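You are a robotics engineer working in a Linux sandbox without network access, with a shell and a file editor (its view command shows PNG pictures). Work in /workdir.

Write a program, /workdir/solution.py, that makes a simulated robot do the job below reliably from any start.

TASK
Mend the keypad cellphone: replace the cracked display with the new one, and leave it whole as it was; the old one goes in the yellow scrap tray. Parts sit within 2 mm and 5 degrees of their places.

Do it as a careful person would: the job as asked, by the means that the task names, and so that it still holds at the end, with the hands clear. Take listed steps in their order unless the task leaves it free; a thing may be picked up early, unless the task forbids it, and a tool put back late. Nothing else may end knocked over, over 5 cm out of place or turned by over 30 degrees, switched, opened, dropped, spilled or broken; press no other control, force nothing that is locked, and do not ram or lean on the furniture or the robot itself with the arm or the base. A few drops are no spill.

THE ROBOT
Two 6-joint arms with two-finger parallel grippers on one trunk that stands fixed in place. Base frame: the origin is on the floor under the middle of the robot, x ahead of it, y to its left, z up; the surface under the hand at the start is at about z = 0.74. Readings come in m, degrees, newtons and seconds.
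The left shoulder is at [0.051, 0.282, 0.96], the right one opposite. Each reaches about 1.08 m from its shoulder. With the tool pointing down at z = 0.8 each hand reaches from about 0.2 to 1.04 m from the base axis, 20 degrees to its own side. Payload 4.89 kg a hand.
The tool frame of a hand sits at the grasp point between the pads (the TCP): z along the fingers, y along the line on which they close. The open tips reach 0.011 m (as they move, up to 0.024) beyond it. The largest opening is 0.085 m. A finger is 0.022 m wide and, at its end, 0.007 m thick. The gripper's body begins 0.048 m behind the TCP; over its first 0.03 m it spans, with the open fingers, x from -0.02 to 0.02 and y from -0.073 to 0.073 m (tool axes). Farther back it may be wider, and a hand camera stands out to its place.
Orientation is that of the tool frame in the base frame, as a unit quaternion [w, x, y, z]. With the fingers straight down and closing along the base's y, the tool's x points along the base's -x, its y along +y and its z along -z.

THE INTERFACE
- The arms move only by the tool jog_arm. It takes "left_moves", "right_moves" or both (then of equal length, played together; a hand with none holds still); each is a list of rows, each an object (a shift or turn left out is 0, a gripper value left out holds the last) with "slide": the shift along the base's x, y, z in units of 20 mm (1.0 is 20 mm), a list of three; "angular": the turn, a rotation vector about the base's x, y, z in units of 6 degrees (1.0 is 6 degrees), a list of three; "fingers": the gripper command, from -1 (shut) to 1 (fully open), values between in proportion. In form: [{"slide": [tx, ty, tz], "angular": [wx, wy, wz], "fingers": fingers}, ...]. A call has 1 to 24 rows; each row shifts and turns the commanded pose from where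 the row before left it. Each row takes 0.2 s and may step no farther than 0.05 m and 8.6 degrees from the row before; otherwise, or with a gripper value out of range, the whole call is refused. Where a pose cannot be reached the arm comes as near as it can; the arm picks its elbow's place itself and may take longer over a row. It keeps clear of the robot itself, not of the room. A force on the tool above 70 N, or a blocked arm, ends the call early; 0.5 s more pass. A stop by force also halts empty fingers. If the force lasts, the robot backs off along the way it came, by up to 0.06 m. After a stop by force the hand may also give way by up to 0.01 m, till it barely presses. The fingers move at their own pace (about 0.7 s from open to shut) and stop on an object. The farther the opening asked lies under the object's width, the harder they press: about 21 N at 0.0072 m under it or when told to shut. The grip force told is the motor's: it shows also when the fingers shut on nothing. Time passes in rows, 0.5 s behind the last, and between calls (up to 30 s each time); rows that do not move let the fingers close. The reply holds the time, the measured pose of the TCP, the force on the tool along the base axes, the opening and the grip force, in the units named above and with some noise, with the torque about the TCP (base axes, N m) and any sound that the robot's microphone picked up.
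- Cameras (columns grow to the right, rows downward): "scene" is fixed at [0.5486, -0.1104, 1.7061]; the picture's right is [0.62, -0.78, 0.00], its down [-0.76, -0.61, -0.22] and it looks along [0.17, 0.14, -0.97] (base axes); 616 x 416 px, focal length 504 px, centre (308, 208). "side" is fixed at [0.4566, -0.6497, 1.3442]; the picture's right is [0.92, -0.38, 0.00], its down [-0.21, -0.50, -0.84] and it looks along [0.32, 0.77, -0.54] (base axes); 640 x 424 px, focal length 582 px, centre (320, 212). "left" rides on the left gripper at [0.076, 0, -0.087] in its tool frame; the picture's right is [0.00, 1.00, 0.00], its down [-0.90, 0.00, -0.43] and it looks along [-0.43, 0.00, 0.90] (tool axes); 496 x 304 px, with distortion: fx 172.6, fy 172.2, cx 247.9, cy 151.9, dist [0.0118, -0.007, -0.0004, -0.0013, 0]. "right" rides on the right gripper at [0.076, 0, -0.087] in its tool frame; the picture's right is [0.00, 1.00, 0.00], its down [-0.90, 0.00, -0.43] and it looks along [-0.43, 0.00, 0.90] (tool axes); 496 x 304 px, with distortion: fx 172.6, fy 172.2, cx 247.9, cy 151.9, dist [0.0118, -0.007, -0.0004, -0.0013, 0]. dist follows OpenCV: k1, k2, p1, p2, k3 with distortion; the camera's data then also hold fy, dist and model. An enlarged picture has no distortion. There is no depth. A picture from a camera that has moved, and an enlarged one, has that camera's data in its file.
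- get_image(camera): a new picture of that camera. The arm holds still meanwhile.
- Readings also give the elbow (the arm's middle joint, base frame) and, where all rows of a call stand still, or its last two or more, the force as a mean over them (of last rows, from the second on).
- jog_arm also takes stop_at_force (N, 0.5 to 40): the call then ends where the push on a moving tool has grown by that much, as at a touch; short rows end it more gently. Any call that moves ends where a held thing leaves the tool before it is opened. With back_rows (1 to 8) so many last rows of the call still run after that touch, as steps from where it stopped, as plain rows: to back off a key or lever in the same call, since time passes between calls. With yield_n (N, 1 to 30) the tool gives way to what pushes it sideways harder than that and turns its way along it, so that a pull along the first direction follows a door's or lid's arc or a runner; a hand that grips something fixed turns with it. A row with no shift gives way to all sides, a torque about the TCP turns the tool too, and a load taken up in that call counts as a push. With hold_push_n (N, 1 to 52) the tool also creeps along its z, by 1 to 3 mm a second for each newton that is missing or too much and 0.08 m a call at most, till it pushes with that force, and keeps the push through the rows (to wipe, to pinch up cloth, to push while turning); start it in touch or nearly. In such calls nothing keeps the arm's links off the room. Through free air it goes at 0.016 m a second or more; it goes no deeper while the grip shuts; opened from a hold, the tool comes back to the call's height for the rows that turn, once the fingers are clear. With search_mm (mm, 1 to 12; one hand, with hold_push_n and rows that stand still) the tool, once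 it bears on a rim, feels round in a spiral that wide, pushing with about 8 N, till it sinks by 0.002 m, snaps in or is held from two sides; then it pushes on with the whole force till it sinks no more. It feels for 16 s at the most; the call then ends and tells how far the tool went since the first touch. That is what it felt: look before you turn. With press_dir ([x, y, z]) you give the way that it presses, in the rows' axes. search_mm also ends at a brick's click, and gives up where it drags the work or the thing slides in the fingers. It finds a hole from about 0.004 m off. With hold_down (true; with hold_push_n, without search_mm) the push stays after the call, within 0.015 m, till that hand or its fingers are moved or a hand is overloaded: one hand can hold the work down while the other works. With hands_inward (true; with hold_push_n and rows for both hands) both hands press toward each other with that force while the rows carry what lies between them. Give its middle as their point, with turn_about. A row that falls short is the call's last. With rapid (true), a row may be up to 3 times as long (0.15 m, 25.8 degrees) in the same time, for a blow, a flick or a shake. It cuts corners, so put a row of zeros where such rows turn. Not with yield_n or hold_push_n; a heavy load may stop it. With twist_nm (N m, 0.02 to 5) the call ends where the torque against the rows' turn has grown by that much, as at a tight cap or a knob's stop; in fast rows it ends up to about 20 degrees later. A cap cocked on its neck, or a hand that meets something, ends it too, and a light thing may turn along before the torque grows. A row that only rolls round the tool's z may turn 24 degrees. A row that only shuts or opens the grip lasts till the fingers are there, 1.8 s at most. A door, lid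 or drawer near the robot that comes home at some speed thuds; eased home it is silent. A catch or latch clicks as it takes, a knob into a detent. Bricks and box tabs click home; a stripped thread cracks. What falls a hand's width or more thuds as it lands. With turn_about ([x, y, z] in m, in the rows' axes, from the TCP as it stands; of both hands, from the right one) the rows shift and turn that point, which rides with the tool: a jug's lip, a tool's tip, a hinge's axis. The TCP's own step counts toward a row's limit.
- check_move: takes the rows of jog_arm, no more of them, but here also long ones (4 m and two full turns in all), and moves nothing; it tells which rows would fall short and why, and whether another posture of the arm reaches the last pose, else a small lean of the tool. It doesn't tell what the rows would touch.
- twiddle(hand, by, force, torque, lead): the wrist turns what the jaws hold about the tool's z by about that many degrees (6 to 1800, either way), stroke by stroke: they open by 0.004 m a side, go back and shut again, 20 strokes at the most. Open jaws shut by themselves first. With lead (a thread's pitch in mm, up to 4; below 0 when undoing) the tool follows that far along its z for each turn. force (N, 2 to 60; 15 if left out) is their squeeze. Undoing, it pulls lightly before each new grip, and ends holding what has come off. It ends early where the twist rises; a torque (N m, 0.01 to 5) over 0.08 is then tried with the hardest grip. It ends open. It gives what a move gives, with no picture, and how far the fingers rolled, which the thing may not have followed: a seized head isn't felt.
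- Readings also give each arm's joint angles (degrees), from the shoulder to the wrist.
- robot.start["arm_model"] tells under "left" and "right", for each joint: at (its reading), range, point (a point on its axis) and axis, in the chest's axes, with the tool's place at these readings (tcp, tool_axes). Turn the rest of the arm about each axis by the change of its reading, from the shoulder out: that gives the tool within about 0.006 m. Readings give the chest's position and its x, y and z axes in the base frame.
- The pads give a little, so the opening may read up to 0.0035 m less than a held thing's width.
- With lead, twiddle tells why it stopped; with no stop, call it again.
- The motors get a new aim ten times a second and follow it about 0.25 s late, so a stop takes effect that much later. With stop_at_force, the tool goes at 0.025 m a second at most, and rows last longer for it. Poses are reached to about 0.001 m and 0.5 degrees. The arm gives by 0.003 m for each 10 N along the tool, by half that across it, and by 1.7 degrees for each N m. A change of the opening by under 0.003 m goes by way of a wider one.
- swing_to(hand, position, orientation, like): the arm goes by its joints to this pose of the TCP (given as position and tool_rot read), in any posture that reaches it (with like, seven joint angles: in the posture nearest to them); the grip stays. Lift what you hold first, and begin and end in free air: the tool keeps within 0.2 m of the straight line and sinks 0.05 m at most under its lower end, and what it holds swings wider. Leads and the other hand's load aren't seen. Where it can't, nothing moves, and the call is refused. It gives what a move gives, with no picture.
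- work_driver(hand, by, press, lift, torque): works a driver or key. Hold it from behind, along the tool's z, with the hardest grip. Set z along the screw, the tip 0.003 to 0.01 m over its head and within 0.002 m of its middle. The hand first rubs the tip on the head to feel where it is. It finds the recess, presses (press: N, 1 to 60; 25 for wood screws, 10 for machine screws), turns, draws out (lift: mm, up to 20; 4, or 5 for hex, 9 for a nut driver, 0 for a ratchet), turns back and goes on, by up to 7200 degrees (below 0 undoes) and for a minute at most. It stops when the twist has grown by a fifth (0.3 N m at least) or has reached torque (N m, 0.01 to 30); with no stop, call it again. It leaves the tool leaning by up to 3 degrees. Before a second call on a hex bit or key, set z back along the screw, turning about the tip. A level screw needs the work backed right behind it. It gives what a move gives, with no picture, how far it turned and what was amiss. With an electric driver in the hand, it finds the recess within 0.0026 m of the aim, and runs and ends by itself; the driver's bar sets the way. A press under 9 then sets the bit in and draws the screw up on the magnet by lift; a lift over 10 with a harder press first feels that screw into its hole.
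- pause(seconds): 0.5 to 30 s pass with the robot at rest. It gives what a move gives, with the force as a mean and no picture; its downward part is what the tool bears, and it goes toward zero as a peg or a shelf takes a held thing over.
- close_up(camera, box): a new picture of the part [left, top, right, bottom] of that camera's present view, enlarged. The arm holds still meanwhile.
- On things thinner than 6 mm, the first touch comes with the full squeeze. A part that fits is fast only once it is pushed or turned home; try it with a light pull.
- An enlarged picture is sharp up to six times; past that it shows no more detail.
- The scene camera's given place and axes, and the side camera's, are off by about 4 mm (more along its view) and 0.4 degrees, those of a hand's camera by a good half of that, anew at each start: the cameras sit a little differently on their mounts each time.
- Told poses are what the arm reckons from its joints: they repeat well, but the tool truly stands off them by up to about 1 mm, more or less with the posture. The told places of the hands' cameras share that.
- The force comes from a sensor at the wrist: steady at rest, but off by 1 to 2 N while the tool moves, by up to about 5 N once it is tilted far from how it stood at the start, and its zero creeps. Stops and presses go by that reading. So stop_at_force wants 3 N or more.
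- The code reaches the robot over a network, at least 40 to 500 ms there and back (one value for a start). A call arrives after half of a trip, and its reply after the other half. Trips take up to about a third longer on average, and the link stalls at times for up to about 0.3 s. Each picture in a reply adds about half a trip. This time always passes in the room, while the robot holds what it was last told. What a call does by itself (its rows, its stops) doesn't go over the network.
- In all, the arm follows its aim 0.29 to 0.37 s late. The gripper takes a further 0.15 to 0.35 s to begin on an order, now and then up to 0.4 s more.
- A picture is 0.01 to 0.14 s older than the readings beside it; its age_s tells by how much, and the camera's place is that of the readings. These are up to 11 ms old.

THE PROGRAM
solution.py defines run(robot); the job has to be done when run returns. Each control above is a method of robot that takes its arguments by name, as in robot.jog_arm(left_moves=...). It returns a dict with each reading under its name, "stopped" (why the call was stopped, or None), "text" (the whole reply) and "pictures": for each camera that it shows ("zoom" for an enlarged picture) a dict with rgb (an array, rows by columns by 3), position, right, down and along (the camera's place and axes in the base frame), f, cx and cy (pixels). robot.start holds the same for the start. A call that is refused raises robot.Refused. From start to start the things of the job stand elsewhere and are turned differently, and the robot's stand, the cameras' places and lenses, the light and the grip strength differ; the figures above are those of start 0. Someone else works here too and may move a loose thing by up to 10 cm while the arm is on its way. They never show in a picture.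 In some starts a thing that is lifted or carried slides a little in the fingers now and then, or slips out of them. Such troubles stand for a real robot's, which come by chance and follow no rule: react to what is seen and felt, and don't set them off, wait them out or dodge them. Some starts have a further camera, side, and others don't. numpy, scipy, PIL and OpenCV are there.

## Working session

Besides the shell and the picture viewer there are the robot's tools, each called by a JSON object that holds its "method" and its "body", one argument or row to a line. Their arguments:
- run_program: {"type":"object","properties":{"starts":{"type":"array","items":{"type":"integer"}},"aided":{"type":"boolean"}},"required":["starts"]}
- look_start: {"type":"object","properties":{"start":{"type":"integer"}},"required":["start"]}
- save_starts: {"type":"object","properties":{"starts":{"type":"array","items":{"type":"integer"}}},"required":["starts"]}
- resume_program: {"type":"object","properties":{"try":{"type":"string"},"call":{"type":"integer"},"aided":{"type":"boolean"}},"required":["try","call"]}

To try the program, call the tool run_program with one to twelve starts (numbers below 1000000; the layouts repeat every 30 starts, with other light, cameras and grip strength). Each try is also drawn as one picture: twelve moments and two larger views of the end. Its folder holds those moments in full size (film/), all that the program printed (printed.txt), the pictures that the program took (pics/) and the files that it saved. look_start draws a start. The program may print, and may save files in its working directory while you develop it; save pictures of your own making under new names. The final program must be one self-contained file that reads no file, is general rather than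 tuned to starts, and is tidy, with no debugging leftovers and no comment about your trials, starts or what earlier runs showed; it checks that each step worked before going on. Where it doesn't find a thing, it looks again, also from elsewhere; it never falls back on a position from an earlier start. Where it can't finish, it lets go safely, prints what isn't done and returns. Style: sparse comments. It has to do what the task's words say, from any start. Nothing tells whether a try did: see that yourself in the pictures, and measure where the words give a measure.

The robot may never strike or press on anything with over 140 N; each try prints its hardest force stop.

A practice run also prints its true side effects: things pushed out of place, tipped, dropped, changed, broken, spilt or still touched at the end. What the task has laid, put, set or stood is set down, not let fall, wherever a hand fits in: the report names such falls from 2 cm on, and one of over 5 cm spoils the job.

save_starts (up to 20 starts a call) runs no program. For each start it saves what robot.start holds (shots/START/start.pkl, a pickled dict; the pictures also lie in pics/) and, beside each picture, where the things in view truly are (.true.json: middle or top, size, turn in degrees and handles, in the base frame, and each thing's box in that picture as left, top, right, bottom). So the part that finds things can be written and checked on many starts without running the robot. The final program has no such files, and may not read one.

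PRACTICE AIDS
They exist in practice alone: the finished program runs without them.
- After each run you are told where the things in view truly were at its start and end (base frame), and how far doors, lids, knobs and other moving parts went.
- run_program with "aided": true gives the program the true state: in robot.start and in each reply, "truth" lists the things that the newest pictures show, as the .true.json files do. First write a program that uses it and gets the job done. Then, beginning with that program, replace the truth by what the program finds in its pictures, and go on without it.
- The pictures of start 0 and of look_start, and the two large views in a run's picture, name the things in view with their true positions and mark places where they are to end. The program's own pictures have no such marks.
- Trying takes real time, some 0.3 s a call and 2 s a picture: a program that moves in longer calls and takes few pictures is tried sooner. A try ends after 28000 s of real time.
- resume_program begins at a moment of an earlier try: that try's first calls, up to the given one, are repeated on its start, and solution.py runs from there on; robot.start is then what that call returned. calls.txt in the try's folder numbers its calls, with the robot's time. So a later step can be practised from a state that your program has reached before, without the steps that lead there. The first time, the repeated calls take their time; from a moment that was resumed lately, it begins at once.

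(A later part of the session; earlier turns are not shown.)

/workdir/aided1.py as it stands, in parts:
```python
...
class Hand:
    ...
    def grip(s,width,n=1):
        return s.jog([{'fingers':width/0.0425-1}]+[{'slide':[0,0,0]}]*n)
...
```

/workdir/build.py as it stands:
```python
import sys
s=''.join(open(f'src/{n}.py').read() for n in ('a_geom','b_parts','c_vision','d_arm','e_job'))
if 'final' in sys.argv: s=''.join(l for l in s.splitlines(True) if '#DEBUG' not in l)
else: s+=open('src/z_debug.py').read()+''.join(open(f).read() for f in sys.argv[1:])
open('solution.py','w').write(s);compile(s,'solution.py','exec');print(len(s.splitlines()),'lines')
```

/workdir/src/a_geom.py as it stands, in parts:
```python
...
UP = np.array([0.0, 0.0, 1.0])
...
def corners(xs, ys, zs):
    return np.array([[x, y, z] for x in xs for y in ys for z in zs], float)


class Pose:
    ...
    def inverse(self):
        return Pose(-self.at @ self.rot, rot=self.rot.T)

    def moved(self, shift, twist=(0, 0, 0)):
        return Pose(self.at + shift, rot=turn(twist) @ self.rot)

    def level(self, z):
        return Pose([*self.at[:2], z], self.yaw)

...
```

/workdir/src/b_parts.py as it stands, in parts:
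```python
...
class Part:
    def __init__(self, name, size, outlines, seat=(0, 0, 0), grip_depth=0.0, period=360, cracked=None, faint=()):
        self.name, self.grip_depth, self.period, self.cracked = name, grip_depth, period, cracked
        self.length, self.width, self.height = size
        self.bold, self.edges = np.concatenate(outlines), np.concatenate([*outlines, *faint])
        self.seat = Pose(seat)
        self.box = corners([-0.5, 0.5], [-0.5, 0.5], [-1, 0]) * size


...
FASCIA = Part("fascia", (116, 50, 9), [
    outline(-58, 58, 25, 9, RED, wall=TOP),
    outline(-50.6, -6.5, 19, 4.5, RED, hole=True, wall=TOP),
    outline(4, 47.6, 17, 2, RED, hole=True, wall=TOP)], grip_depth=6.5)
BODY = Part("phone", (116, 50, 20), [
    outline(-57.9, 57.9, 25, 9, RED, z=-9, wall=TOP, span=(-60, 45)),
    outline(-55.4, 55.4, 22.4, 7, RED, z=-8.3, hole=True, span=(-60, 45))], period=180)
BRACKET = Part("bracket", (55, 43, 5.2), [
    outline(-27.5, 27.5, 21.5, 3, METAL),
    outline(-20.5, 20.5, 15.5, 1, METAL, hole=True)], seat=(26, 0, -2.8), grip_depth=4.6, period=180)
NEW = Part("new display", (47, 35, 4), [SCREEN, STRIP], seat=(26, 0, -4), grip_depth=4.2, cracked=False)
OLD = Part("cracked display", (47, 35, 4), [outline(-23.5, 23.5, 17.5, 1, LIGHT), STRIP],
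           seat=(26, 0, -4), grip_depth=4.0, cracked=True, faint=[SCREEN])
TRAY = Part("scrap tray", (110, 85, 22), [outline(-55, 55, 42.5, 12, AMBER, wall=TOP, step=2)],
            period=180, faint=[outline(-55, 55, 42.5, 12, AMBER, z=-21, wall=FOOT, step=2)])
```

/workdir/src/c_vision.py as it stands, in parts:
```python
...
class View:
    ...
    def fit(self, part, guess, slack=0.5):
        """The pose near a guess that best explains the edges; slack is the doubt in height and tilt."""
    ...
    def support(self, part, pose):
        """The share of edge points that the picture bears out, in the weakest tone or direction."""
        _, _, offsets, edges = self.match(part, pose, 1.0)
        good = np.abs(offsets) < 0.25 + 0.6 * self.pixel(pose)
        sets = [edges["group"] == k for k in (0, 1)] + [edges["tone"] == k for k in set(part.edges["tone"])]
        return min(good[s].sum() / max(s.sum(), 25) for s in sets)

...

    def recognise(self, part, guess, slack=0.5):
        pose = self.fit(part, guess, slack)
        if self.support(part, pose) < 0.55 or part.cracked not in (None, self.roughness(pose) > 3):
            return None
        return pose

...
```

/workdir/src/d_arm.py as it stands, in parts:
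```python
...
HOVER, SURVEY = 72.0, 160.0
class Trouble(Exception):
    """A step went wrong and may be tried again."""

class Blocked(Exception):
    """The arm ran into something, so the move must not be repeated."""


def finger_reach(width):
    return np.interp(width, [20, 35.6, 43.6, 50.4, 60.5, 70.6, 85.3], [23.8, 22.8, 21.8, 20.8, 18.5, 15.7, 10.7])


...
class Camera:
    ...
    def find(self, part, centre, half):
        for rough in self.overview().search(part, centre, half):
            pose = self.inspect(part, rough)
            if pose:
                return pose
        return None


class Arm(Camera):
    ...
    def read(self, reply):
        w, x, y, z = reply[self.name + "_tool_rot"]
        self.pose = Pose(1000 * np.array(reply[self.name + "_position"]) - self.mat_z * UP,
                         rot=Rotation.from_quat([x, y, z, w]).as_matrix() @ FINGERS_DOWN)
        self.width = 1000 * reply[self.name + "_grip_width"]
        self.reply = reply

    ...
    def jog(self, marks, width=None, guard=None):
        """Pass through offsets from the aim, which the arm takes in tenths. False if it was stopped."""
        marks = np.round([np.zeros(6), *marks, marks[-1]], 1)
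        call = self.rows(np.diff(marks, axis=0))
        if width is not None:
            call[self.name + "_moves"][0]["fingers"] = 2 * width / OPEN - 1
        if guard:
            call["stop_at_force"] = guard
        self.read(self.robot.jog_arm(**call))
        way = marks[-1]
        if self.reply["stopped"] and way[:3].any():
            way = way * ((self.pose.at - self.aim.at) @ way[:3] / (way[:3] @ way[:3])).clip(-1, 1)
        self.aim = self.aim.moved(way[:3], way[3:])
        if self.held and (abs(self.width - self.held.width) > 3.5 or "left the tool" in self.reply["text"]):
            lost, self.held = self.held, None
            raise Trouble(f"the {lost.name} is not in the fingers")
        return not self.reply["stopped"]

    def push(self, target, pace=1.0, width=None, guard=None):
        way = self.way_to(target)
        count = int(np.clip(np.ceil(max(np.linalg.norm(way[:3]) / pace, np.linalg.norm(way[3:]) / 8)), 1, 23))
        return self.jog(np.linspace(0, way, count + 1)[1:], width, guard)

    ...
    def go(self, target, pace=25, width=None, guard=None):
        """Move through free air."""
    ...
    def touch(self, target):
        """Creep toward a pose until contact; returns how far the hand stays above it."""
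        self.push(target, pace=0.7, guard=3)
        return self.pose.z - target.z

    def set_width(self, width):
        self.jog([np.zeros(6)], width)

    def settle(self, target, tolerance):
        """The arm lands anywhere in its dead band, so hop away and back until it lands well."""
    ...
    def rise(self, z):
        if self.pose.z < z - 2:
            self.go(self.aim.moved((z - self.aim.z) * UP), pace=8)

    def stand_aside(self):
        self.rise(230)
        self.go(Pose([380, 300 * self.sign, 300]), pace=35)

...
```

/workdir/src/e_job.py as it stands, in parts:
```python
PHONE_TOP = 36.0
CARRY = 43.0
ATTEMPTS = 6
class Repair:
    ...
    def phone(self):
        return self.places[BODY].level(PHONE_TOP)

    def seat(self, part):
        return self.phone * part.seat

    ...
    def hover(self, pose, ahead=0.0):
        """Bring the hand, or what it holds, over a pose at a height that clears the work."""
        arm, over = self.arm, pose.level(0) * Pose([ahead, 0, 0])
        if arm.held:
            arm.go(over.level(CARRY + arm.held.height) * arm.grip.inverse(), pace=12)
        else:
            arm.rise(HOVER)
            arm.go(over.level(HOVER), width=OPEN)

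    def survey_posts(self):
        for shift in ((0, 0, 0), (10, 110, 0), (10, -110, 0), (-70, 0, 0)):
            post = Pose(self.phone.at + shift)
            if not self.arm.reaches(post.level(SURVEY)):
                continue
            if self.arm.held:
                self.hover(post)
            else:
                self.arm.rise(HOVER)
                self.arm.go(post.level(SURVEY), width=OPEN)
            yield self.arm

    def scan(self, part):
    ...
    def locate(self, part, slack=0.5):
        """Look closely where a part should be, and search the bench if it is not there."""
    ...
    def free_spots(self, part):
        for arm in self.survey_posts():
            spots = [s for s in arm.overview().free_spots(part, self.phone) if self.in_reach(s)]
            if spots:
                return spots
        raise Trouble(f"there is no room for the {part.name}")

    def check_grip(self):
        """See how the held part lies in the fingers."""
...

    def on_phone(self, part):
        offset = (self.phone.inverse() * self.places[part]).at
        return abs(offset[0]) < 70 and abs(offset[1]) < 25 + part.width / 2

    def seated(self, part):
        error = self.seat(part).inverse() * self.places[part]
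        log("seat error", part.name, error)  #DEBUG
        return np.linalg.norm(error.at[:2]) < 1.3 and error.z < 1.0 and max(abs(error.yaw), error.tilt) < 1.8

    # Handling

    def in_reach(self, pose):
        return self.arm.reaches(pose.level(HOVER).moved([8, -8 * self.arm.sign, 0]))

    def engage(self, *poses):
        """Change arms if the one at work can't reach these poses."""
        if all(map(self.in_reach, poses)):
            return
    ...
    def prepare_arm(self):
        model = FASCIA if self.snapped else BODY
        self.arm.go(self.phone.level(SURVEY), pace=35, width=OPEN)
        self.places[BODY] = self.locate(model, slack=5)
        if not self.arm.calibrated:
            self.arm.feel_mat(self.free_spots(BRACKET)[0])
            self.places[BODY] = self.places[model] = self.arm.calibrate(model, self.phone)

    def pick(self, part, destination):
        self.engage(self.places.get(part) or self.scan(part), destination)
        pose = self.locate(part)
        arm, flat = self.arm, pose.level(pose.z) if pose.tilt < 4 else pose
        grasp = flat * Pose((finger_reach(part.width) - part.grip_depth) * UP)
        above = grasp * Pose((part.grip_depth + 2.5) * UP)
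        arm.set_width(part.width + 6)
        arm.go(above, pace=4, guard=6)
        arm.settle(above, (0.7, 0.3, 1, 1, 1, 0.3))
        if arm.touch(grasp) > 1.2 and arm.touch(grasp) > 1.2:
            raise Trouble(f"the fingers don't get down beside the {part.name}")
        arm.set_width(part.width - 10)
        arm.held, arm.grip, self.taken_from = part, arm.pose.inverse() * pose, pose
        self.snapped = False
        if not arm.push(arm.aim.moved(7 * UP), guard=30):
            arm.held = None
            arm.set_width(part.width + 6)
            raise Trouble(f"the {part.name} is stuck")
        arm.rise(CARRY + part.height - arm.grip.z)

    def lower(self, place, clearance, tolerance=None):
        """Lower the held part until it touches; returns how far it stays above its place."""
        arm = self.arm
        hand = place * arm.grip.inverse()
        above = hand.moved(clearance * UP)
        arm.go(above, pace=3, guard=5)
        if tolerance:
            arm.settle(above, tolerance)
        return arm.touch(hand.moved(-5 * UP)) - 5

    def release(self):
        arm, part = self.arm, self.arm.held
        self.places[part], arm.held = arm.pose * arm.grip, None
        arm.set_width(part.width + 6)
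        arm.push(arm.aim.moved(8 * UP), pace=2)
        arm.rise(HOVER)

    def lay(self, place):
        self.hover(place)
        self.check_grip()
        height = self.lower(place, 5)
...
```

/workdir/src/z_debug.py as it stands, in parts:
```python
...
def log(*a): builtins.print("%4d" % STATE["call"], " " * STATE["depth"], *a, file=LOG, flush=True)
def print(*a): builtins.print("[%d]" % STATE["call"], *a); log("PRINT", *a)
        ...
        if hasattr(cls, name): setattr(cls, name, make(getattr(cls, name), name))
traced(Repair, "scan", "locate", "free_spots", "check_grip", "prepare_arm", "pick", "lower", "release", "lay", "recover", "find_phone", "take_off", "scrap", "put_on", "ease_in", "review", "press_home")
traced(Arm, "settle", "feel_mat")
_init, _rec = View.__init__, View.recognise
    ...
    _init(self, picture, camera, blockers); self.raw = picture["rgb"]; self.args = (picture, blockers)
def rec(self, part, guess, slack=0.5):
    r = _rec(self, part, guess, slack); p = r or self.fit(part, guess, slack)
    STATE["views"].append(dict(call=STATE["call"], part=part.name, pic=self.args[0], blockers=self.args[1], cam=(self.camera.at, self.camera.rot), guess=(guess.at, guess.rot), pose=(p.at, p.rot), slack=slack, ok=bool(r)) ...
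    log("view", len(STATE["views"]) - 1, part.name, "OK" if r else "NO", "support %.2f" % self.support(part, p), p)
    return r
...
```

```bash
cd /workdir && cp -r src src_018 && python3 - <<'EOF'
import re
def sub(fn, a, b, n=1):
    s=open(fn).read(); assert s.count(a)>=1, (fn,a); open(fn,'w').write(s.replace(a,b))
P='src/b_parts.py'; V='src/c_vision.py'; A='src/d_arm.py'; J='src/e_job.py'
sub(P,'''period=360, cracked=None, faint=()):
        self.name, self.grip_depth, self.period, self.cracked = name, grip_depth, period, cracked
''','''period=360, cracked=None, faint=(), proof=0.55):
        self.name, self.grip_depth, self.period, self.cracked, self.proof = name, grip_depth, period, cracked, proof
''')
sub(P,'grip_depth=4.6, period=180)','grip_depth=4.6, period=180, proof=0.7)')
sub(P,'grip_depth=4.2, cracked=False','grip_depth=3.7, cracked=False')
sub(V,'''    def recognise(self, part, guess, slack=0.5):
        pose = self.fit(part, guess, slack)
        if self.support(part, pose) < 0.55 or''','''    def recognise(self, part, guess, slack=0.5, proof=None):
        pose = self.fit(part, guess, slack)
        if self.support(part, pose) < (proof or part.proof) or''')
sub(A,'''            lost, self.held = self.held, None
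            raise Trouble(f"the {lost.name} is not in the fingers")''','''            part, self.held = self.held, None
            raise Lost(part, self.pose * self.grip)''')
sub(A,'''class Blocked(''','''class Lost(Trouble):
    def __init__(self, part, place):
        super().__init__(f"the {part.name} is not in the fingers")
        self.part, self.place = part, place


class Blocked(''')
sub('src/z_debug.py','''def rec(self, part, guess, slack=0.5):
    r = _rec(self, part, guess, slack);''','''def rec(self, part, guess, slack=0.5, proof=None):
    r = _rec(self, part, guess, slack, proof);''')
sub(J,'((0, 0, 0), (10, 110, 0), (10, -110, 0), (-70, 0, 0))','((45, 0, 0), (10, 110, 0), (10, -110, 0), (-70, 0, 0))')
s=open(J).read()
i=s.index('    def on_phone('); j=s.index('    # Handling')
s=s[:i]+s[j:]
i=s.index('    def pick(')
s=s[:i]+'''    def pick(self, part, destination):
        if self.arm.held:
            return
        self.engage(self.places.get(part) or self.scan(part), destination)
        pose = self.locate(part)
        arm, flat = self.arm, pose.level(pose.z) if pose.tilt < 4 else pose
        grasp = flat * Pose((finger_reach(part.width) - part.grip_depth) * UP)
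        above = grasp * Pose((part.grip_depth + 2.5) * UP)
        arm.set_width(part.width + 6)
        arm.go(above, pace=4, guard=6)
        arm.settle(above, (0.7, 0.3, 1, 1, 1, 0.3))
        if arm.touch(grasp) > 1.2 and arm.touch(grasp) > 1.2:
            raise Trouble(f"the fingers don't get down beside the {part.name}")
        arm.set_width(part.width - 10)
        arm.held, arm.grip, self.taken_from = part, arm.pose.inverse() * pose, pose
        self.snapped = False
        if not arm.push(arm.aim.moved(7 * UP), guard=30):
            arm.held = None
            arm.set_width(part.width + 6)
            raise Trouble(f"the {part.name} is stuck")
        self.clear()

    def clear(self):
        arm = self.arm
        arm.rise(CARRY - arm.grip(arm.held.box)[:, 2].min() if arm.held else HOVER)

    def lower(self, place, clearance, tolerance=None):
        """Lower the held part until something touches; returns the gap left to the floor of its place."""
        arm = self.arm
        hand = place * arm.grip.inverse()
        tips = hand(corners([-11, 11], [-arm.width / 2 - 7, arm.width / 2 + 7], [-finger_reach(arm.width)]))
        overhang = max(place.z - arm.held.height - tips[:, 2].min(), 0)
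        above = hand.moved(clearance * UP)
        arm.go(above, pace=3, guard=5)
        if tolerance:
            arm.settle(above, tolerance)
        return arm.touch(hand.moved(-5 * UP)) - 5 - overhang

    def release(self):
        arm, part = self.arm, self.arm.held
        self.places[part], arm.held = arm.pose * arm.grip, None
        arm.set_width(part.width + 6)
        arm.push(arm.aim.moved(8 * UP), pace=2)
        self.clear()

    def lay(self, place):
        self.hover(place)
        self.check_grip()
        gap = self.lower(place, 5)
        if gap < -4:
            self.arm.touch(self.arm.aim.moved(-12 * UP))
        self.release()

    def let_go(self):
        """Put a held part back where it was taken."""
        if self.arm.held:
            with contextlib.suppress(Trouble):
                self.hover(self.taken_from)
                self.lower(self.taken_from, 8)
        if self.arm.held:
            self.release()

    # Steps, each with its check

    def find_phone(self, part):
        sightings = (camera.find(part, (650, 0, PHONE_TOP), (400, 500)) for camera in self.fixed + self.arms)
        pose = next(filter(None, sightings), None)
        if not pose:
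            for arm in self.arms:
                arm.stand_aside()
            raise Trouble("the phone is not to be seen")
        self.places[BODY] = self.places[part] = pose.level(PHONE_TOP)
        self.arm, idle = self.arms if pose.at[1] > 50 else self.arms[::-1]
        idle.stand_aside()
        self.prepare_arm()

    def is_found(self, part):
        return part in self.places and self.arm.calibrated

    def expect_inside(self, part):
        if part not in self.places:
            self.locate(BODY)
            self.places[part] = self.seat(part)

    def take_off(self, part):
        self.expect_inside(part)
        spot = self.free_spots(part)[0]
        self.pick(part, spot)
        self.lay(spot)

    def is_off(self, part):
        offset = (self.phone.inverse() * self.locate(part)).at
        return abs(offset[0]) > 70 or abs(offset[1]) > 25 + part.width / 2

    def scrap(self, part):
        self.expect_inside(part)
        self.pick(part, self.places.get(TRAY) or self.scan(TRAY))
        tray = self.locate(TRAY, slack=2)
        self.lay(tray.level(TRAY_FLOOR + part.height))

    def is_scrapped(self, part):
        offset = (self.places[TRAY].inverse() * self.locate(part)).at
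        return abs(offset[0]) < 35 and abs(offset[1]) < 25 and offset[2] < -5

    def put_on(self, part):
        self.pick(part, self.phone * Pose([42, 0, 0]))
        arm = self.arm
        for shift in (0, 0, 0.5, -0.5):
            self.locate(BODY)
            self.hover(self.seat(part))
            self.check_grip()
            gap = self.lower(self.seat(part) * Pose([shift, 0, 0]), 4.5, (0.2, 0.2, 1, 1, 1, 20 / part.length))
            log("height", part.name, gap)  #DEBUG
            if gap < 1.0:
                break
        if part is FASCIA:
            arm.push(arm.aim.moved(-4 * UP))
            arm.push(arm.aim.moved(3.5 * UP))
        self.release()
        self.places[part] = self.seat(part)

    def is_seated(self, part):
        error = self.seat(part).inverse() * self.locate(part, slack=3)
        log("seat error", part.name, error)  #DEBUG
        return np.linalg.norm(error.at[:2]) < 1.3 and error.z < 1.0 and max(abs(error.yaw), error.tilt) < 1.8

    @contextlib.contextmanager
    def coping(self):
        try:
            yield
        except Trouble as trouble:
            print(f"Trouble: {trouble}.")
            if isinstance(trouble, Lost):
                self.places[trouble.part] = trouble.place.level(trouble.part.height)

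    def persist(self, action, check, part):
        for _ in range(ATTEMPTS):
            with self.coping():
                action(part)
            with self.coping():
                if check(part):
                    return True
        return False


def run(robot):
    job = Repair(robot)
    steps = [("find the phone", job.find_phone, job.is_found, FASCIA),
             ("take the fascia off", job.take_off, job.is_off, FASCIA),
             ("take the bracket off", job.take_off, job.is_off, BRACKET),
             ("put the cracked display in the tray", job.scrap, job.is_scrapped, OLD),
             ("fit the new display", job.put_on, job.is_seated, NEW),
             ("refit the bracket", job.put_on, job.is_seated, BRACKET),
             ("refit the fascia", job.put_on, job.is_seated, FASCIA)]
    try:
        while steps and job.persist(*steps[0][1:]):
            steps.pop(0)
    except (Blocked, robot.Refused) as reason:
        print(f"Stopped: {reason}.")
    if job.arm:
        with contextlib.suppress(Trouble, Blocked, robot.Refused):
            job.let_go()
            job.arm.rise(230)
    print("Not done: " + "; ".join(step[0] for step in steps) + "." if steps else "The phone is mended.")
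'''
s=s.replace('''        if arm.held:
            arm.go(over.level(CARRY + arm.held.height) * arm.grip.inverse(), pace=12)
        else:
            arm.rise(HOVER)
            arm.go''','''        self.clear()
        if arm.held:
            arm.go(over.level(CARRY + arm.held.height) * arm.grip.inverse(), pace=12)
        else:
            arm.go''').replace('CARRY = 43.0','TRAY_FLOOR = 4.0\nCARRY = 43.0')
open(J,'w').write(s)
sub('src/z_debug.py','"ease_in", "review", "press_home")','"is_off", "is_scrapped", "is_seated", "review", "seek", "let_go")')
EOF
python3 build.py
```

```text
803 lines
```

{"method": "run_program", "body": {
  "starts": [30,32,35,37,38,40,41,42],
  "aided": true
}}

```text
start 30: the program ran to its end; ended at 316 s after 232 calls; force stops 0; side effects: none; picture: runs/019_start30/film.png
truly, at the start (base frame, m): keypad middle [0.727, 0.025, 0.778], turned -90.0 degrees; new display middle [0.72, 0.145, 0.756], turned -90.0 degrees; display bracket middle [0.781, 0.025, 0.777], turned -90.0 degrees; phone fascia middle [0.755, 0.025, 0.777], turned -90.0 degrees; cracked display middle [0.781, 0.025, 0.776], turned -90.0 degrees; scrap top [0.755, -0.178, 0.75], turned -90.0 degrees; yellow screen cloth middle [0.734, 0.471, 0.76], its own corners [[0.772, 0.464, 0.741], [0.722, 0.553, 0.741], [0.692, 0.41, 0.745], [0.742, 0.353, 0.742]], 22% lying open; clamped keypad phone middle [0.763, 0.025, 0.761], turned -90.0 degrees; yellow scrap tray middle [0.755, -0.178, 0.757], turned -90.0 degrees; grey repair mat middle [0.765, 0.025, 0.747], turned -90.0 degrees; pink polishing cloth middle [0.74, -0.394, 0.758], its own corners [[0.743, -0.475, 0.741], [0.679, -0.381, 0.741], [0.708, -0.283, 0.752], [0.785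, -0.447, 0.741]], 38% lying open
truly, at the end (base frame, m): keypad middle [0.726, 0.025, 0.778], turned -90.0 degrees; new display middle [0.781, 0.025, 0.776], turned -90.0 degrees; display bracket middle [0.781, 0.025, 0.777], turned -90.0 degrees; phone fascia middle [0.755, 0.025, 0.777], turned -90.0 degrees; cracked display middle [0.757, -0.178, 0.752], turned -90.0 degrees; scrap top [0.755, -0.178, 0.75], turned -90.0 degrees; clamped keypad phone middle [0.762, 0.025, 0.761], turned -90.0 degrees; grey repair mat middle [0.765, 0.025, 0.747], turned -90.0 degrees; yellow scrap tray middle [0.755, -0.178, 0.757], turned -90.0 degrees; display change leaflet middle [1.029, -0.034, 0.873], turned -94.0 degrees
[52] Trouble: the fascia is not in the fingers.
[191] Trouble: the fingers don't get down beside the fascia.
[232] The phone is mended.

start 32: the program ran to its end; ended at 923 s after 855 calls; force stops 0; side effects: none; picture: runs/019_start32/film.png
truly, at the start (base frame, m): keypad middle [0.727, 0.075, 0.778], turned -90.0 degrees; new display middle [0.72, 0.195, 0.756], turned -90.0 degrees; display bracket middle [0.781, 0.075, 0.777], turned -90.0 degrees; phone fascia middle [0.755, 0.075, 0.777], turned -90.0 degrees; cracked display middle [0.781, 0.075, 0.776], turned -90.0 degrees; scrap top [0.755, -0.128, 0.75], turned -90.0 degrees; yellow screen cloth middle [0.734, 0.521, 0.76], its own corners [[0.772, 0.514, 0.741], [0.722, 0.603, 0.741], [0.692, 0.46, 0.745], [0.742, 0.403, 0.742]], 22% lying open; clamped keypad phone middle [0.763, 0.075, 0.761], turned -90.0 degrees; grey repair mat middle [0.765, 0.075, 0.747], turned -90.0 degrees; yellow scrap tray middle [0.755, -0.128, 0.757], turned -90.0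 degrees; pink polishing cloth middle [0.74, -0.344, 0.758], its own corners [[0.743, -0.425, 0.741], [0.679, -0.331, 0.741], [0.708, -0.233, 0.752], [0.785, -0.397, 0.741]], 38% lying open
truly, at the end (base frame, m): keypad middle [0.726, 0.075, 0.778], turned -90.0 degrees; new display middle [0.781, 0.075, 0.776], turned -90.0 degrees; display bracket middle [0.798, 0.103, 0.77], turned -105.0 degrees; phone fascia middle [0.755, -0.027, 0.75], turned -90.0 degrees; cracked display middle [0.757, -0.128, 0.752], turned -90.0 degrees; scrap top [0.755, -0.128, 0.75], turned -90.0 degrees; clamped keypad phone middle [0.762, 0.075, 0.761], turned -90.0 degrees; grey repair mat middle [0.765, 0.075, 0.747], turned -90.0 degrees; yellow scrap tray middle [0.755, -0.128, 0.757], turned -90.0 degrees; display change leaflet middle [1.025, -0.011, 0.873], turned -87.0 degrees
[171] Trouble: the bracket is not in the fingers.
[232] Trouble: the bracket is not to be seen.
[294] Trouble: the bracket is not to be seen.
[354] Trouble: the bracket is not to be seen.
[416] Trouble: the bracket is not to be seen.
[476] Trouble: the bracket is not to be seen.
[538] Trouble: the bracket is not to be seen.
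[598] Trouble: the bracket is not to be seen.
[660] Trouble: the bracket is not to be seen.
[720] Trouble: the bracket is not to be seen.
[782] Trouble: the bracket is not to be seen.
[854] Trouble: the bracket is not to be seen.
[855] Not done: refit the bracket; refit the fascia.

start 35: the program ran to its end; ended at 275 s after 212 calls; force stops 0; side effects: none; picture: runs/019_start35/film.png
truly, at the start (base frame, m): keypad middle [0.727, -0.025, 0.778], turned -90.0 degrees; new display middle [0.72, 0.095, 0.756], turned -90.0 degrees; display bracket middle [0.781, -0.025, 0.777], turned -90.0 degrees; phone fascia middle [0.755, -0.025, 0.777], turned -90.0 degrees; cracked display middle [0.781, -0.025, 0.776], turned -90.0 degrees; scrap top [0.755, -0.228, 0.75], turned -90.0 degrees; yellow screen cloth middle [0.734, 0.421, 0.76], its own corners [[0.772, 0.414, 0.741], [0.722, 0.503, 0.741], [0.692, 0.36, 0.745], [0.742, 0.303, 0.742]], 22% lying open; yellow scrap tray middle [0.755, -0.228, 0.757], turned -90.0 degrees; clamped keypad phone middle [0.763, -0.025, 0.761], turned -90.0 degrees; grey repair mat middle [0.765, -0.025, 0.747], turned -90.0 degrees; pink polishing cloth middle [0.74, -0.444, 0.758], its own corners [[0.743, -0.525, 0.741], [0.679, -0.431, 0.741], [0.708, -0.333, 0.752], [0.785, -0.497, 0.741]], 38% lying open; orange dusting cloth middle [0.979, 0.414, 0.757], its own corners [[0.951, 0.341, 0.752], [0.906, 0.405, 0.741], [0.943, 0.539, 0.744], [1.098, 0.428, 0.741]], 37% lying open
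truly, at the end (base frame, m): keypad middle [0.726, -0.025, 0.778], turned -90.0 degrees; new display middle [0.781, -0.025, 0.776], turned -90.0 degrees; display bracket middle [0.781, -0.025, 0.777], turned -90.0 degrees; phone fascia middle [0.755, -0.025, 0.777], turned -90.0 degrees; cracked display middle [0.758, -0.229, 0.752], turned -90.0 degrees; scrap top [0.755, -0.228, 0.75], turned -90.0 degrees; clamped keypad phone middle [0.762, -0.025, 0.761], turned -90.0 degrees; grey repair mat middle [0.765, -0.025, 0.747], turned -90.0 degrees; display change leaflet middle [1.02, -0.053, 0.873], turned -86.0 degrees; yellow scrap tray middle [0.755, -0.228, 0.757], turned -90.0 degrees
[212] The phone is mended.

start 37: the program ran to its end; ended at 299 s after 232 calls; force stops 0; side effects: none; picture: runs/019_start37/film.png
truly, at the start (base frame, m): keypad middle [0.627, -0.025, 0.778], turned -90.0 degrees; new display middle [0.62, 0.095, 0.756], turned -90.0 degrees; display bracket middle [0.681, -0.025, 0.777], turned -90.0 degrees; phone fascia middle [0.655, -0.025, 0.777], turned -90.0 degrees; cracked display middle [0.681, -0.025, 0.776], turned -90.0 degrees; scrap top [0.655, -0.228, 0.75], turned -90.0 degrees; pink polishing cloth middle [0.64, -0.444, 0.758], its own corners [[0.643, -0.524, 0.741], [0.58, -0.43, 0.741], [0.609, -0.333, 0.752], [0.685, -0.497, 0.741]], 38% lying open; yellow scrap tray middle [0.655, -0.228, 0.757], turned -90.0 degrees; yellow screen cloth middle [0.634, 0.421, 0.76], its own corners [[0.672, 0.414, 0.741], [0.622, 0.503, 0.741], [0.591, 0.36, 0.745], [0.642, 0.303, 0.742]], 22% lying open; clamped keypad phone middle [0.663, -0.025, 0.761], turned -90.0 degrees; grey repair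 mat middle [0.665, -0.025, 0.747], turned -90.0 degrees; purple lens cloth middle [0.843, -0.51, 0.754], its own corners [[0.869, -0.476, 0.741], [0.83, -0.396, 0.741], [0.705, -0.499, 0.757], [0.823, -0.561, 0.741]], 44% lying open; orange dusting cloth middle [0.879, 0.415, 0.757], its own corners [[0.851, 0.342, 0.752], [0.806, 0.406, 0.741], [0.843, 0.539, 0.744], [0.998, 0.429, 0.741]], 37% lying open; display change leaflet middle [0.958, 0.0, 0.873], turned -88.0 degrees
truly, at the end (base frame, m): keypad middle [0.627, -0.025, 0.778], turned -90.0 degrees; new display middle [0.681, -0.025, 0.776], turned -90.0 degrees; display bracket middle [0.681, -0.025, 0.777], turned -90.0 degrees; phone fascia middle [0.655, -0.025, 0.777], turned -90.0 degrees; cracked display middle [0.658, -0.228, 0.752], turned -90.0 degrees; scrap top [0.655, -0.228, 0.75], turned -90.0 degrees; clamped keypad phone middle [0.663, -0.025, 0.761], turned -90.0 degrees; grey repair mat middle [0.665, -0.025, 0.747], turned -90.0 degrees; yellow scrap tray middle [0.655, -0.228, 0.757], turned -90.0 degrees; display change leaflet middle [0.958, 0.0, 0.873], turned -88.0 degrees; yellow screen cloth middle [0.634, 0.421, 0.76], its own corners [[0.672, 0.414, 0.741], [0.622, 0.503, 0.741], [0.591, 0.36, 0.745], [0.642, 0.303, 0.742]], 22% lying open
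[139] Trouble: the new display is not in the fingers.
[232] The phone is mended.

start 38: the program ran to its end; ended at 273 s after 210 calls; force stops 0; side effects: none; picture: runs/019_start38/film.png
truly, at the start (base frame, m): keypad middle [0.677, -0.025, 0.778], turned -90.0 degrees; new display middle [0.67, 0.095, 0.756], turned -90.0 degrees; display bracket middle [0.731, -0.025, 0.777], turned -90.0 degrees; phone fascia middle [0.705, -0.025, 0.777], turned -90.0 degrees; cracked display middle [0.731, -0.025, 0.776], turned -90.0 degrees; scrap top [0.705, -0.228, 0.75], turned -90.0 degrees; yellow screen cloth middle [0.684, 0.421, 0.76], its own corners [[0.722, 0.414, 0.741], [0.672, 0.503, 0.741], [0.642, 0.36, 0.745], [0.692, 0.303, 0.742]], 22% lying open; yellow scrap tray middle [0.705, -0.228, 0.757], turned -90.0 degrees; pink polishing cloth middle [0.69, -0.444, 0.758], its own corners [[0.693, -0.525, 0.741], [0.629, -0.431, 0.741], [0.658, -0.333, 0.752], [0.735, -0.497, 0.741]], 38% lying open; clamped keypad phone middle [0.713, -0.025, 0.761], turned -90.0 degrees; grey repair mat middle [0.715, -0.025, 0.747], turned -90.0 degrees; display change leaflet middle [0.969, 0.08, 0.873], turned -91.0 degrees; orange dusting cloth middle [0.929, 0.414, 0.757], its own corners [[0.901, 0.341, 0.752], [0.856, 0.405, 0.741], [0.893, 0.539, 0.744], [1.048, 0.428, 0.741]], 37% lying open
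truly, at the end (base frame, m): keypad middle [0.676, -0.025, 0.778], turned -90.0 degrees; new display middle [0.731, -0.025, 0.776], turned -90.0 degrees; display bracket middle [0.731, -0.025, 0.777], turned -90.0 degrees; phone fascia middle [0.705, -0.025, 0.777], turned -90.0 degrees; cracked display middle [0.707, -0.228, 0.752], turned -90.0 degrees; scrap top [0.705, -0.228, 0.75], turned -90.0 degrees; clamped keypad phone middle [0.712, -0.025, 0.761], turned -90.0 degrees; grey repair mat middle [0.715, -0.025, 0.747], turned -90.0 degrees; yellow scrap tray middle [0.705, -0.228, 0.757], turned -90.0 degrees; display change leaflet middle [0.969, 0.08, 0.873], turned -91.0 degrees; yellow screen cloth middle [0.684, 0.421, 0.76], its own corners [[0.722, 0.414, 0.741], [0.672, 0.503, 0.741], [0.642, 0.36, 0.745], [0.692, 0.303, 0.742]], 22% lying open
[210] The phone is mended.

start 40: the program ran to its end; ended at 279 s after 214 calls; force stops 0; side effects: none; picture: runs/019_start40/film.png
truly, at the start (base frame, m): keypad middle [0.727, -0.025, 0.778], turned -90.0 degrees; new display middle [0.72, 0.095, 0.756], turned -90.0 degrees; display bracket middle [0.781, -0.025, 0.777], turned -90.0 degrees; phone fascia middle [0.755, -0.025, 0.777], turned -90.0 degrees; cracked display middle [0.781, -0.025, 0.776], turned -90.0 degrees; scrap top [0.755, -0.228, 0.75], turned -90.0 degrees; pink polishing cloth middle [0.74, -0.444, 0.758], its own corners [[0.743, -0.524, 0.741], [0.68, -0.43, 0.741], [0.709, -0.333, 0.752], [0.785, -0.497, 0.741]], 38% lying open; yellow screen cloth middle [0.734, 0.421, 0.76], its own corners [[0.772, 0.414, 0.741], [0.722, 0.503, 0.741], [0.691, 0.361, 0.745], [0.742, 0.303, 0.742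]], 22% lying open; yellow scrap tray middle [0.755, -0.228, 0.757], turned -90.0 degrees; clamped keypad phone middle [0.763, -0.025, 0.761], turned -90.0 degrees; grey repair mat middle [0.765, -0.025, 0.747], turned -90.0 degrees; purple lens cloth middle [0.943, -0.51, 0.754], its own corners [[0.969, -0.476, 0.741], [0.93, -0.396, 0.741], [0.805, -0.499, 0.757], [0.923, -0.561, 0.741]], 44% lying open
truly, at the end (base frame, m): keypad middle [0.726, -0.025, 0.778], turned -90.0 degrees; new display middle [0.781, -0.024, 0.776], turned -90.0 degrees; display bracket middle [0.781, -0.025, 0.777], turned -90.0 degrees; phone fascia middle [0.755, -0.025, 0.777], turned -90.0 degrees; cracked display middle [0.757, -0.228, 0.752], turned -90.0 degrees; scrap top [0.755, -0.228, 0.75], turned -90.0 degrees; clamped keypad phone middle [0.762, -0.025, 0.761], turned -90.0 degrees; grey repair mat middle [0.765, -0.025, 0.747], turned -90.0 degrees; yellow scrap tray middle [0.755, -0.228, 0.757], turned -90.0 degrees; display change leaflet middle [1.02, 0.033, 0.873], turned -84.0 degrees
[214] The phone is mended.

start 41: the program ran to its end; ended at 292 s after 204 calls; force stops 0; side effects: none; picture: runs/019_start41/film.png
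truly, at the start (base frame, m): keypad middle [0.627, -0.025, 0.778], turned -90.0 degrees; new display middle [0.62, 0.095, 0.756], turned -90.0 degrees; display bracket middle [0.681, -0.025, 0.777], turned -90.0 degrees; phone fascia middle [0.655, -0.025, 0.777], turned -90.0 degrees; cracked display middle [0.681, -0.025, 0.776], turned -90.0 degrees; scrap top [0.655, -0.228, 0.75], turned -90.0 degrees; yellow scrap tray middle [0.655, -0.228, 0.757], turned -90.0 degrees; pink polishing cloth middle [0.64, -0.444, 0.758], its own corners [[0.643, -0.525, 0.741], [0.579, -0.431, 0.741], [0.608, -0.333, 0.752], [0.685, -0.497, 0.741]], 38% lying open; clamped keypad phone middle [0.663, -0.025, 0.761], turned -90.0 degrees; grey repair mat middle [0.665, -0.025, 0.747], turned -90.0 degrees; yellow screen cloth middle [0.634, 0.421, 0.76], its own corners [[0.672, 0.414, 0.741], [0.622, 0.503, 0.741], [0.592, 0.36, 0.745], [0.642, 0.303, 0.742]], 22% lying open
truly, at the end (base frame, m): keypad middle [0.626, -0.025, 0.778], turned -90.0 degrees; new display middle [0.681, -0.025, 0.776], turned -90.0 degrees; display bracket middle [0.681, -0.025, 0.777], turned -90.0 degrees; phone fascia middle [0.655, -0.025, 0.777], turned -90.0 degrees; cracked display middle [0.657, -0.228, 0.752], turned -90.0 degrees; scrap top [0.655, -0.228, 0.75], turned -90.0 degrees; clamped keypad phone middle [0.662, -0.025, 0.761], turned -90.0 degrees; grey repair mat middle [0.665, -0.025, 0.747], turned -90.0 degrees; yellow scrap tray middle [0.655, -0.228, 0.757], turned -90.0 degrees; display change leaflet middle [0.954, 0.024, 0.873], turned -87.0 degrees; yellow screen cloth middle [0.634, 0.421, 0.76], its own corners [[0.672, 0.414, 0.741], [0.622, 0.503, 0.741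], [0.592, 0.36, 0.745], [0.642, 0.303, 0.742]], 22% lying open
[204] The phone is mended.

start 42: the program ran to its end; ended at 296 s after 207 calls; force stops 0; side effects: none; picture: runs/019_start42/film.png
truly, at the start (base frame, m): keypad middle [0.677, 0.125, 0.778], turned -90.0 degrees; new display middle [0.67, 0.245, 0.756], turned -90.0 degrees; display bracket middle [0.731, 0.125, 0.777], turned -90.0 degrees; phone fascia middle [0.705, 0.125, 0.777], turned -90.0 degrees; cracked display middle [0.731, 0.125, 0.776], turned -90.0 degrees; scrap top [0.705, -0.078, 0.75], turned -90.0 degrees; pink polishing cloth middle [0.69, -0.294, 0.758], its own corners [[0.693, -0.375, 0.741], [0.629, -0.281, 0.741], [0.658, -0.183, 0.752], [0.735, -0.347, 0.741]], 38% lying open; yellow scrap tray middle [0.705, -0.078, 0.757], turned -90.0 degrees; yellow screen cloth middle [0.684, 0.571, 0.76], its own corners [[0.722, 0.564, 0.741], [0.672, 0.653, 0.741], [0.642, 0.51, 0.745], [0.692, 0.453, 0.742]], 22% lying open; clamped keypad phone middle [0.713, 0.125, 0.761], turned -90.0 degrees; grey repair mat middle [0.715, 0.125, 0.747], turned -90.0 degrees
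truly, at the end (base frame, m): keypad middle [0.676, 0.125, 0.778], turned -90.0 degrees; new display middle [0.731, 0.125, 0.776], turned -90.0 degrees; display bracket middle [0.731, 0.125, 0.777], turned -90.0 degrees; phone fascia middle [0.705, 0.125, 0.777], turned -90.0 degrees; cracked display middle [0.707, -0.078, 0.752], turned -90.0 degrees; scrap top [0.705, -0.078, 0.75], turned -90.0 degrees; clamped keypad phone middle [0.712, 0.125, 0.761], turned -90.0 degrees; grey repair mat middle [0.715, 0.125, 0.747], turned -90.0 degrees; yellow scrap tray middle [0.705, -0.078, 0.757], turned -90.0 degrees; display change leaflet middle [0.993, 0.213, 0.873], turned -96.0 degrees; pink polishing cloth middle [0.69, -0.294, 0.758], its own corners [[0.693, -0.375, 0.741], [0.629, -0.281, 0.741], [0.658, -0.183, 0.752], [0.735, -0.347, 0.741]], 38% lying open
[207] The phone is mended.
```

```bash
cd /workdir; for s in 30 32 37; do echo == $s; grep -n "PRINT" runs/019_start$s/log.txt | head -2; done; echo; awk '$1>=40 && $1<=62' runs/019_start30/log.txt | cut -c1-250; echo; awk '$1>=158 && $1<=185' runs/019_start32/log.txt | cut -c1-250; echo; awk '$1>=128 && $1<=150' runs/019_start37/log.txt | cut -c1-250
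```

```text
== 30
67:  52  PRINT Trouble: the fascia is not in the fingers.
302: 191  PRINT Trouble: the fingers don't get down beside the fascia.
== 32
257: 171  PRINT Trouble: the bracket is not in the fingers.
305: 232  PRINT Trouble: the bracket is not to be seen.
== 37
204: 139  PRINT Trouble: the new display is not in the fingers.
374: 232  PRINT The phone is mended.

  41        . r 50.0 [754.8  25.7 817.9] [ 0.11 -0.23  0.23] f [0.5, 0.2, 0.7] w 0.0851 0.1
  42     view 3 fascia OK support 1.00 <[754.71  25.76  35.84] r[-0.05  0.21 -0.06]>
  42    locate -> <[754.71  25.76  35.84] r[-0.05  0.21 -0.06]>
  43       . r 52.2 [754.8  25.6 817.8] [ 0.11 -0.23  0.23] f [0.2, -0.6, 0.9] w 0.0563 0.0
  44       . r 54.0 [754.8  25.8 804.8] [ 0.11 -0.11 -0.46] f [0.0, -0.4, 0.6] w 0.0563 0.0
  44    settle <[754.71  25.76  59.2 ] r[ 0.    0.   -0.06]> (0.7, 0.3, 1, 1, 1, 0.3)
  45        . r 55.5 [754.8  25.8 804.9] [ 0.11 -0.11  0.23] f [0.4, -0.6, 0.8] w 0.0563 0.1
  46       . r 59.3 [754.4  25.7 795.6] [ 0.11 -0.11  0.23] f [0.6, 0.3, 1.2] w 0.0563 0.0
  47       . r 60.9 [754.6  25.7 795.9] [-0.34  0.11 -0.23] f [0.2, -0.5, 1.3] w 0.05 21.8
  47    TRUE keypad [0.726, 0.025, 0.778] 0.0 0
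  47    TRUE clamped keypad phone [0.762, 0.025, 0.761] 0.0 0
  48       . r 63.3 [754.8  25.7 802.3] [-0.34  0.11 -0.23] f [0.3, -0.4, 0.0] w 0.0497 20.2 heard: pop
  48    TRUE phone fascia [0.755, 0.025, 0.78] 0.0 3
  49       . r 64.7 [754.7  25.9 812.2] [-0.34  0.11 -0.23] f [0.1, 0.0, -0.1] w 0.0497 19.9
  49    TRUE phone fascia [0.755, 0.025, 0.79] 0.0 3
  49   grip <[  0.14   0.15 -14.68] r[0.29 0.1  0.17]>
  49   lay <[754.7 -76.2   9. ] r[ 0.    0.   -0.03]>
  50       . r 67.5 [754.3 -75.9 811.8] [-0.34  0.11 -0.23] f [0.4, 0.3, 1.0] w 0.0493 19.8
  50    TRUE phone fascia [0.754, -0.076, 0.789] 0.0 3
  50    check_grip
  51     view 4 fascia OK support 0.97 <[754.68 -75.41  46.96] r[-2.04  1.35 -0.41]>
  51    grip <[  0.41   0.61 -19.46] r[-1.7   1.23 -0.18]>
  51    lower <[754.7 -76.2   9. ] r[ 0.    0.   -0.03]> 5
  52        . r 69.5 [755.  -75.8 804.6] [ 0.34 -0.23 -0.34] f [0.6, -0.7, 0.5] w 0.0403 0.1 stopped in row 5 (right hand): the held thing left the tool; the commanded pose is now the measured one
  52     TRUE phone fascia [0.755, -0.073, 0.75] -1.0 0
  52  PRINT Trouble: the fascia is not in the fingers.
  52  is_off fascia
  52   locate fascia
  54       . r 71.1 [754.8 -75.9 817.3] [ 0.23 -0.23 -0.34] f [0.0, -0.3, 0.3] w 0.0403 0.2
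  55       . r 72.8 [756.3 -74.5 817.2] [-0.11  0.   -0.92] f [-0.1, -0.2, 0.1] w 0.0851 0.1
  56    view 5 fascia OK support 1.00 <[755.13 -72.15   8.82] r[-0.01  0.3  -0.9 ]>
  56   locate -> <[755.13 -72.15   8.82] r[-0.01  0.3  -0.9 ]>
  56  is_off -> True
  56  take_off bracket
  56   locate phone
  58       . r 75.4 [796.3  26.4 817.2] [-0.23  0.   -0.46] f [0.8, -0.3, 0.2] w 0.0851 0.2
  59    view 6 phone OK support 1.00 <[754.8   25.89  36.76] r[-0.02 -0.11 -0.03]>
  59   locate -> <[754.8   25.89  36.76] r[-0.02 -0.11 -0.03]>
  59   free_spots bracket
  61       . r 77.7 [799.9  25.6 905.7] [-0.11  0.    0.11] f [0.3, 0.2, 0.2] w 0.0851 0.1

 158    view 21 new display OK support 1.00 <[781.22  74.84  32.02] r[-0.05 -0.06 -0.08]>
 158   locate -> <[781.22  74.84  32.02] r[-0.05 -0.06 -0.08]>
 158   seat error new display <[ 0.48 -0.49  0.02] r[-0.05 -0.06  0.01]>
 158  is_seated -> True
 158  put_on bracket
 158   pick bracket <[796.74  75.31  36.  ] r[ 0.   0.  -0.1]>
 160    locate bracket
 162        . l 241.2 [788.2 259.4 817.9] [-0.34  0.23  0.  ] f [0.4, -0.6, -0.4] w 0.0853 0.0
 163     view 22 bracket OK support 0.99 <[787.96 259.06   4.82] r[0.01 0.04 0.01]>
 163    locate -> <[787.96 259.06   4.82] r[0.01 0.04 0.01]>
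 164       . l 243.4 [788.2 259.3 817.8] [-0.23  0.23  0.  ] f [0.6, -0.3, 0.0] w 0.0492 0.1
 165       . l 246.8 [788.3 259.3 775.1] [-0.23  0.23  0.  ] f [-0.2, -0.5, 0.0] w 0.0492 0.1
 165    settle <[787.96 259.06  29.2 ] r[0.   0.   0.01]> (0.7, 0.3, 1, 1, 1, 0.3)
 166       . l 250.1 [788.2 259.  768.2] [-0.23  0.23  0.  ] f [0.4, 0.1, 0.2] w 0.0492 0.0
 167       . l 252.0 [788.3 259.2 768.1] [0.   0.11 0.  ] f [0.5, 0.1, 0.2] w 0.0428 19.9
 168       . l 254.5 [788.1 259.  775.3] [0.   0.11 0.  ] f [0.8, 0.3, -0.4] w 0.0428 20.4
 168    TRUE display bracket [0.787, 0.259, 0.756] 0.0 0
 169       . l 256.6 [787.6 259.  811.6] [0.   0.11 0.  ] f [0.5, -0.2, -0.1] w 0.0428 19.9
 169    TRUE display bracket [0.787, 0.259, 0.793] 0.0 0
 169   grip <[ -0.31  -0.14 -17.38] r[ 0.01 -0.07  0.01]>
 169   locate phone
 170    TRUE display bracket [0.787, 0.259, 0.792] 0.0 0
 171       . l 261.2 [796.6  77.2 811.8] [0.   0.11 0.  ] f [0.2, 0.0, 0.4] w 0.0332 0.0 stopped in row 17 (left hand): the held thing left the tool; the commanded pose is now the measured one
 171    TRUE display bracket [0.798, 0.103, 0.77] -15.0 32
 171  PRINT Trouble: the bracket is not in the fingers.
 171  is_seated bracket
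 171   locate bracket
 173       . l 263.1 [796.8  77.5 818.1] [0.   0.11 0.  ] f [0.4, 0.1, -0.1] w 0.0332 0.0
 174       . l 265.2 [795.8  77.3 818.1] [-0.11  0.11  0.  ] f [0.3, 0.1, -0.1] w 0.0848 0.0
 175    view 23 bracket NO support 0.43 <[790.76  75.26  12.07] r[-0.13 -1.02 -0.08]>
 176    view 24 bracket NO support 0.14 <[783.82  69.1    8.5 ] r[ -1.21   7.54 -91.31]>
 176    scan bracket
 178        . l 268.6 [799.8  75.8 906.1] [0.   0.11 0.  ] f [0.7, -0.2, 0.0] w 0.0848 0.1
 180     view 25 bracket NO support 0.42 <[742.64  77.39   9.82] r[-19.6  -30.08 -89.8 ]>
 181     view 26 bracket NO support 0.25 <[719.3   78.52  17.16] r[-44.08  -3.41 -81.8 ]>
 182     view 27 bracket NO support 0.26 <[ 784.7  -161.8    13.69] r[ 7.61 -1.69  2.38]>
 184     view 28 bracket NO support 0.66 <[727.81 -13.87  38.97] r[-5.03 -3.38  0.79]>
 185     view 29 bracket NO support 0.29 <[785.87  73.85  14.13] r[21.96 -2.25 -2.94]>

 128       . r 161.3 [620.3  94.7 782.7] [-0.11  0.11  0.  ] f [0.0, 0.6, 0.8] w 0.0408 0.1
 128    settle <[619.99  95.13  36.81] r[0.   0.   0.09]> (0.7, 0.3, 1, 1, 1, 0.3)
 129        . r 162.8 [620.3  94.7 782.7] [-0.11  0.11  0.  ] f [0.1, 0.0, 0.6] w 0.0408 0.0
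 130        . r 164.3 [620.6  95.6 783. ] [-0.11  0.11  0.  ] f [-0.4, 0.4, 0.8] w 0.0408 0.1
 131        . r 165.8 [620.2  95.1 783.4] [ 0.23 -0.23  0.  ] f [0.0, 0.5, 0.1] w 0.0408 0.0
 132       . r 168.7 [619.9  95.  776.5] [ 0.23 -0.23  0.  ] f [-0.3, 0.9, 1.7] w 0.0408 0.1
 133       . r 170.2 [620.2  95.2 776.9] [0.   0.   0.34] f [0.0, 0.3, 1.1] w 0.0351 33.3
 133    TRUE new display [0.62, 0.095, 0.756] 0.0 1
 134       . r 172.5 [620.   94.6 784.1] [0.   0.   0.34] f [-0.2, 0.7, 0.2] w 0.0351 34.0
 134    TRUE new display [0.62, 0.095, 0.763] 0.0 1
 135       . r 174.2 [619.8  94.6 812.1] [0.   0.   0.34] f [0.2, 0.1, 0.8] w 0.0351 33.7
 135    TRUE new display [0.619, 0.095, 0.791] 0.0 1
 135   grip <[ -0.21  -0.07 -19.28] r[-0.61 -0.04 -0.26]>
 135   locate phone
 137       . r 177.5 [697.2 -24.8 812.3] [ 0.46 -0.34  0.34] f [-0.7, 0.7, 1.0] w 0.0351 33.2
 137    TRUE new display [0.697, -0.025, 0.791] 0.0 1
 138    view 17 phone OK support 1.00 <[655.12 -24.89  36.73] r[0.04 0.34 0.14]>
 138   locate -> <[655.12 -24.89  36.73] r[0.04 0.34 0.14]>
 139      . r 179.2 [681.7 -25.5 812.6] [0.8  0.11 0.46] f [0.2, 0.6, 1.0] w 0.0249 0.1 stopped in row 3 (right hand): the held thing left the tool; the commanded pose is now the measured one
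 139   TRUE new display [0.685, -0.04, 0.778] -11.0 0
 139  PRINT Trouble: the new display is not in the fingers.
 139  is_seated new display
 139   locate new display
 141       . r 180.3 [681.3 -25.4 818.4] [0.69 0.23 0.46] f [0.1, -0.2, 0.9] w 0.0249 0.0
 142       . r 182.1 [681.2 -25.1 818.6] [0.11 0.   0.46] f [-0.3, -0.2, 0.2] w 0.0852 0.0
 143    view 18 new display NO support 0.08 <[682.99 -18.13   3.8 ] r[-5.69 -0.21 14.75]>
 144    view 19 new display OK support 1.00 <[685.07 -40.    33.62] r[  0.05  -0.03 -10.97]>
 146       . r 184.3 [685.  -40.8 817.6] [  0.11   0.   -11.25] f [0.2, 1.5, 1.3] w 0.0852 0.0
 147    view 20 new display OK support 1.00 <[685.21 -40.37  33.61] r[ -0.04  -0.11 -10.95]>
 147   locate -> <[685.21 -40.37  33.61] r[ -0.04  -0.11 -10.95]>
 147   seat error new display <[  4.05 -15.56   1.61] r[ -0.04  -0.11 -11.09]>
 147  is_seated -> False
 147  put_on new display
 147   pick new display <[697.12 -24.78  36.  ] r[0.   0.   0.14]>
 149    locate new display
```

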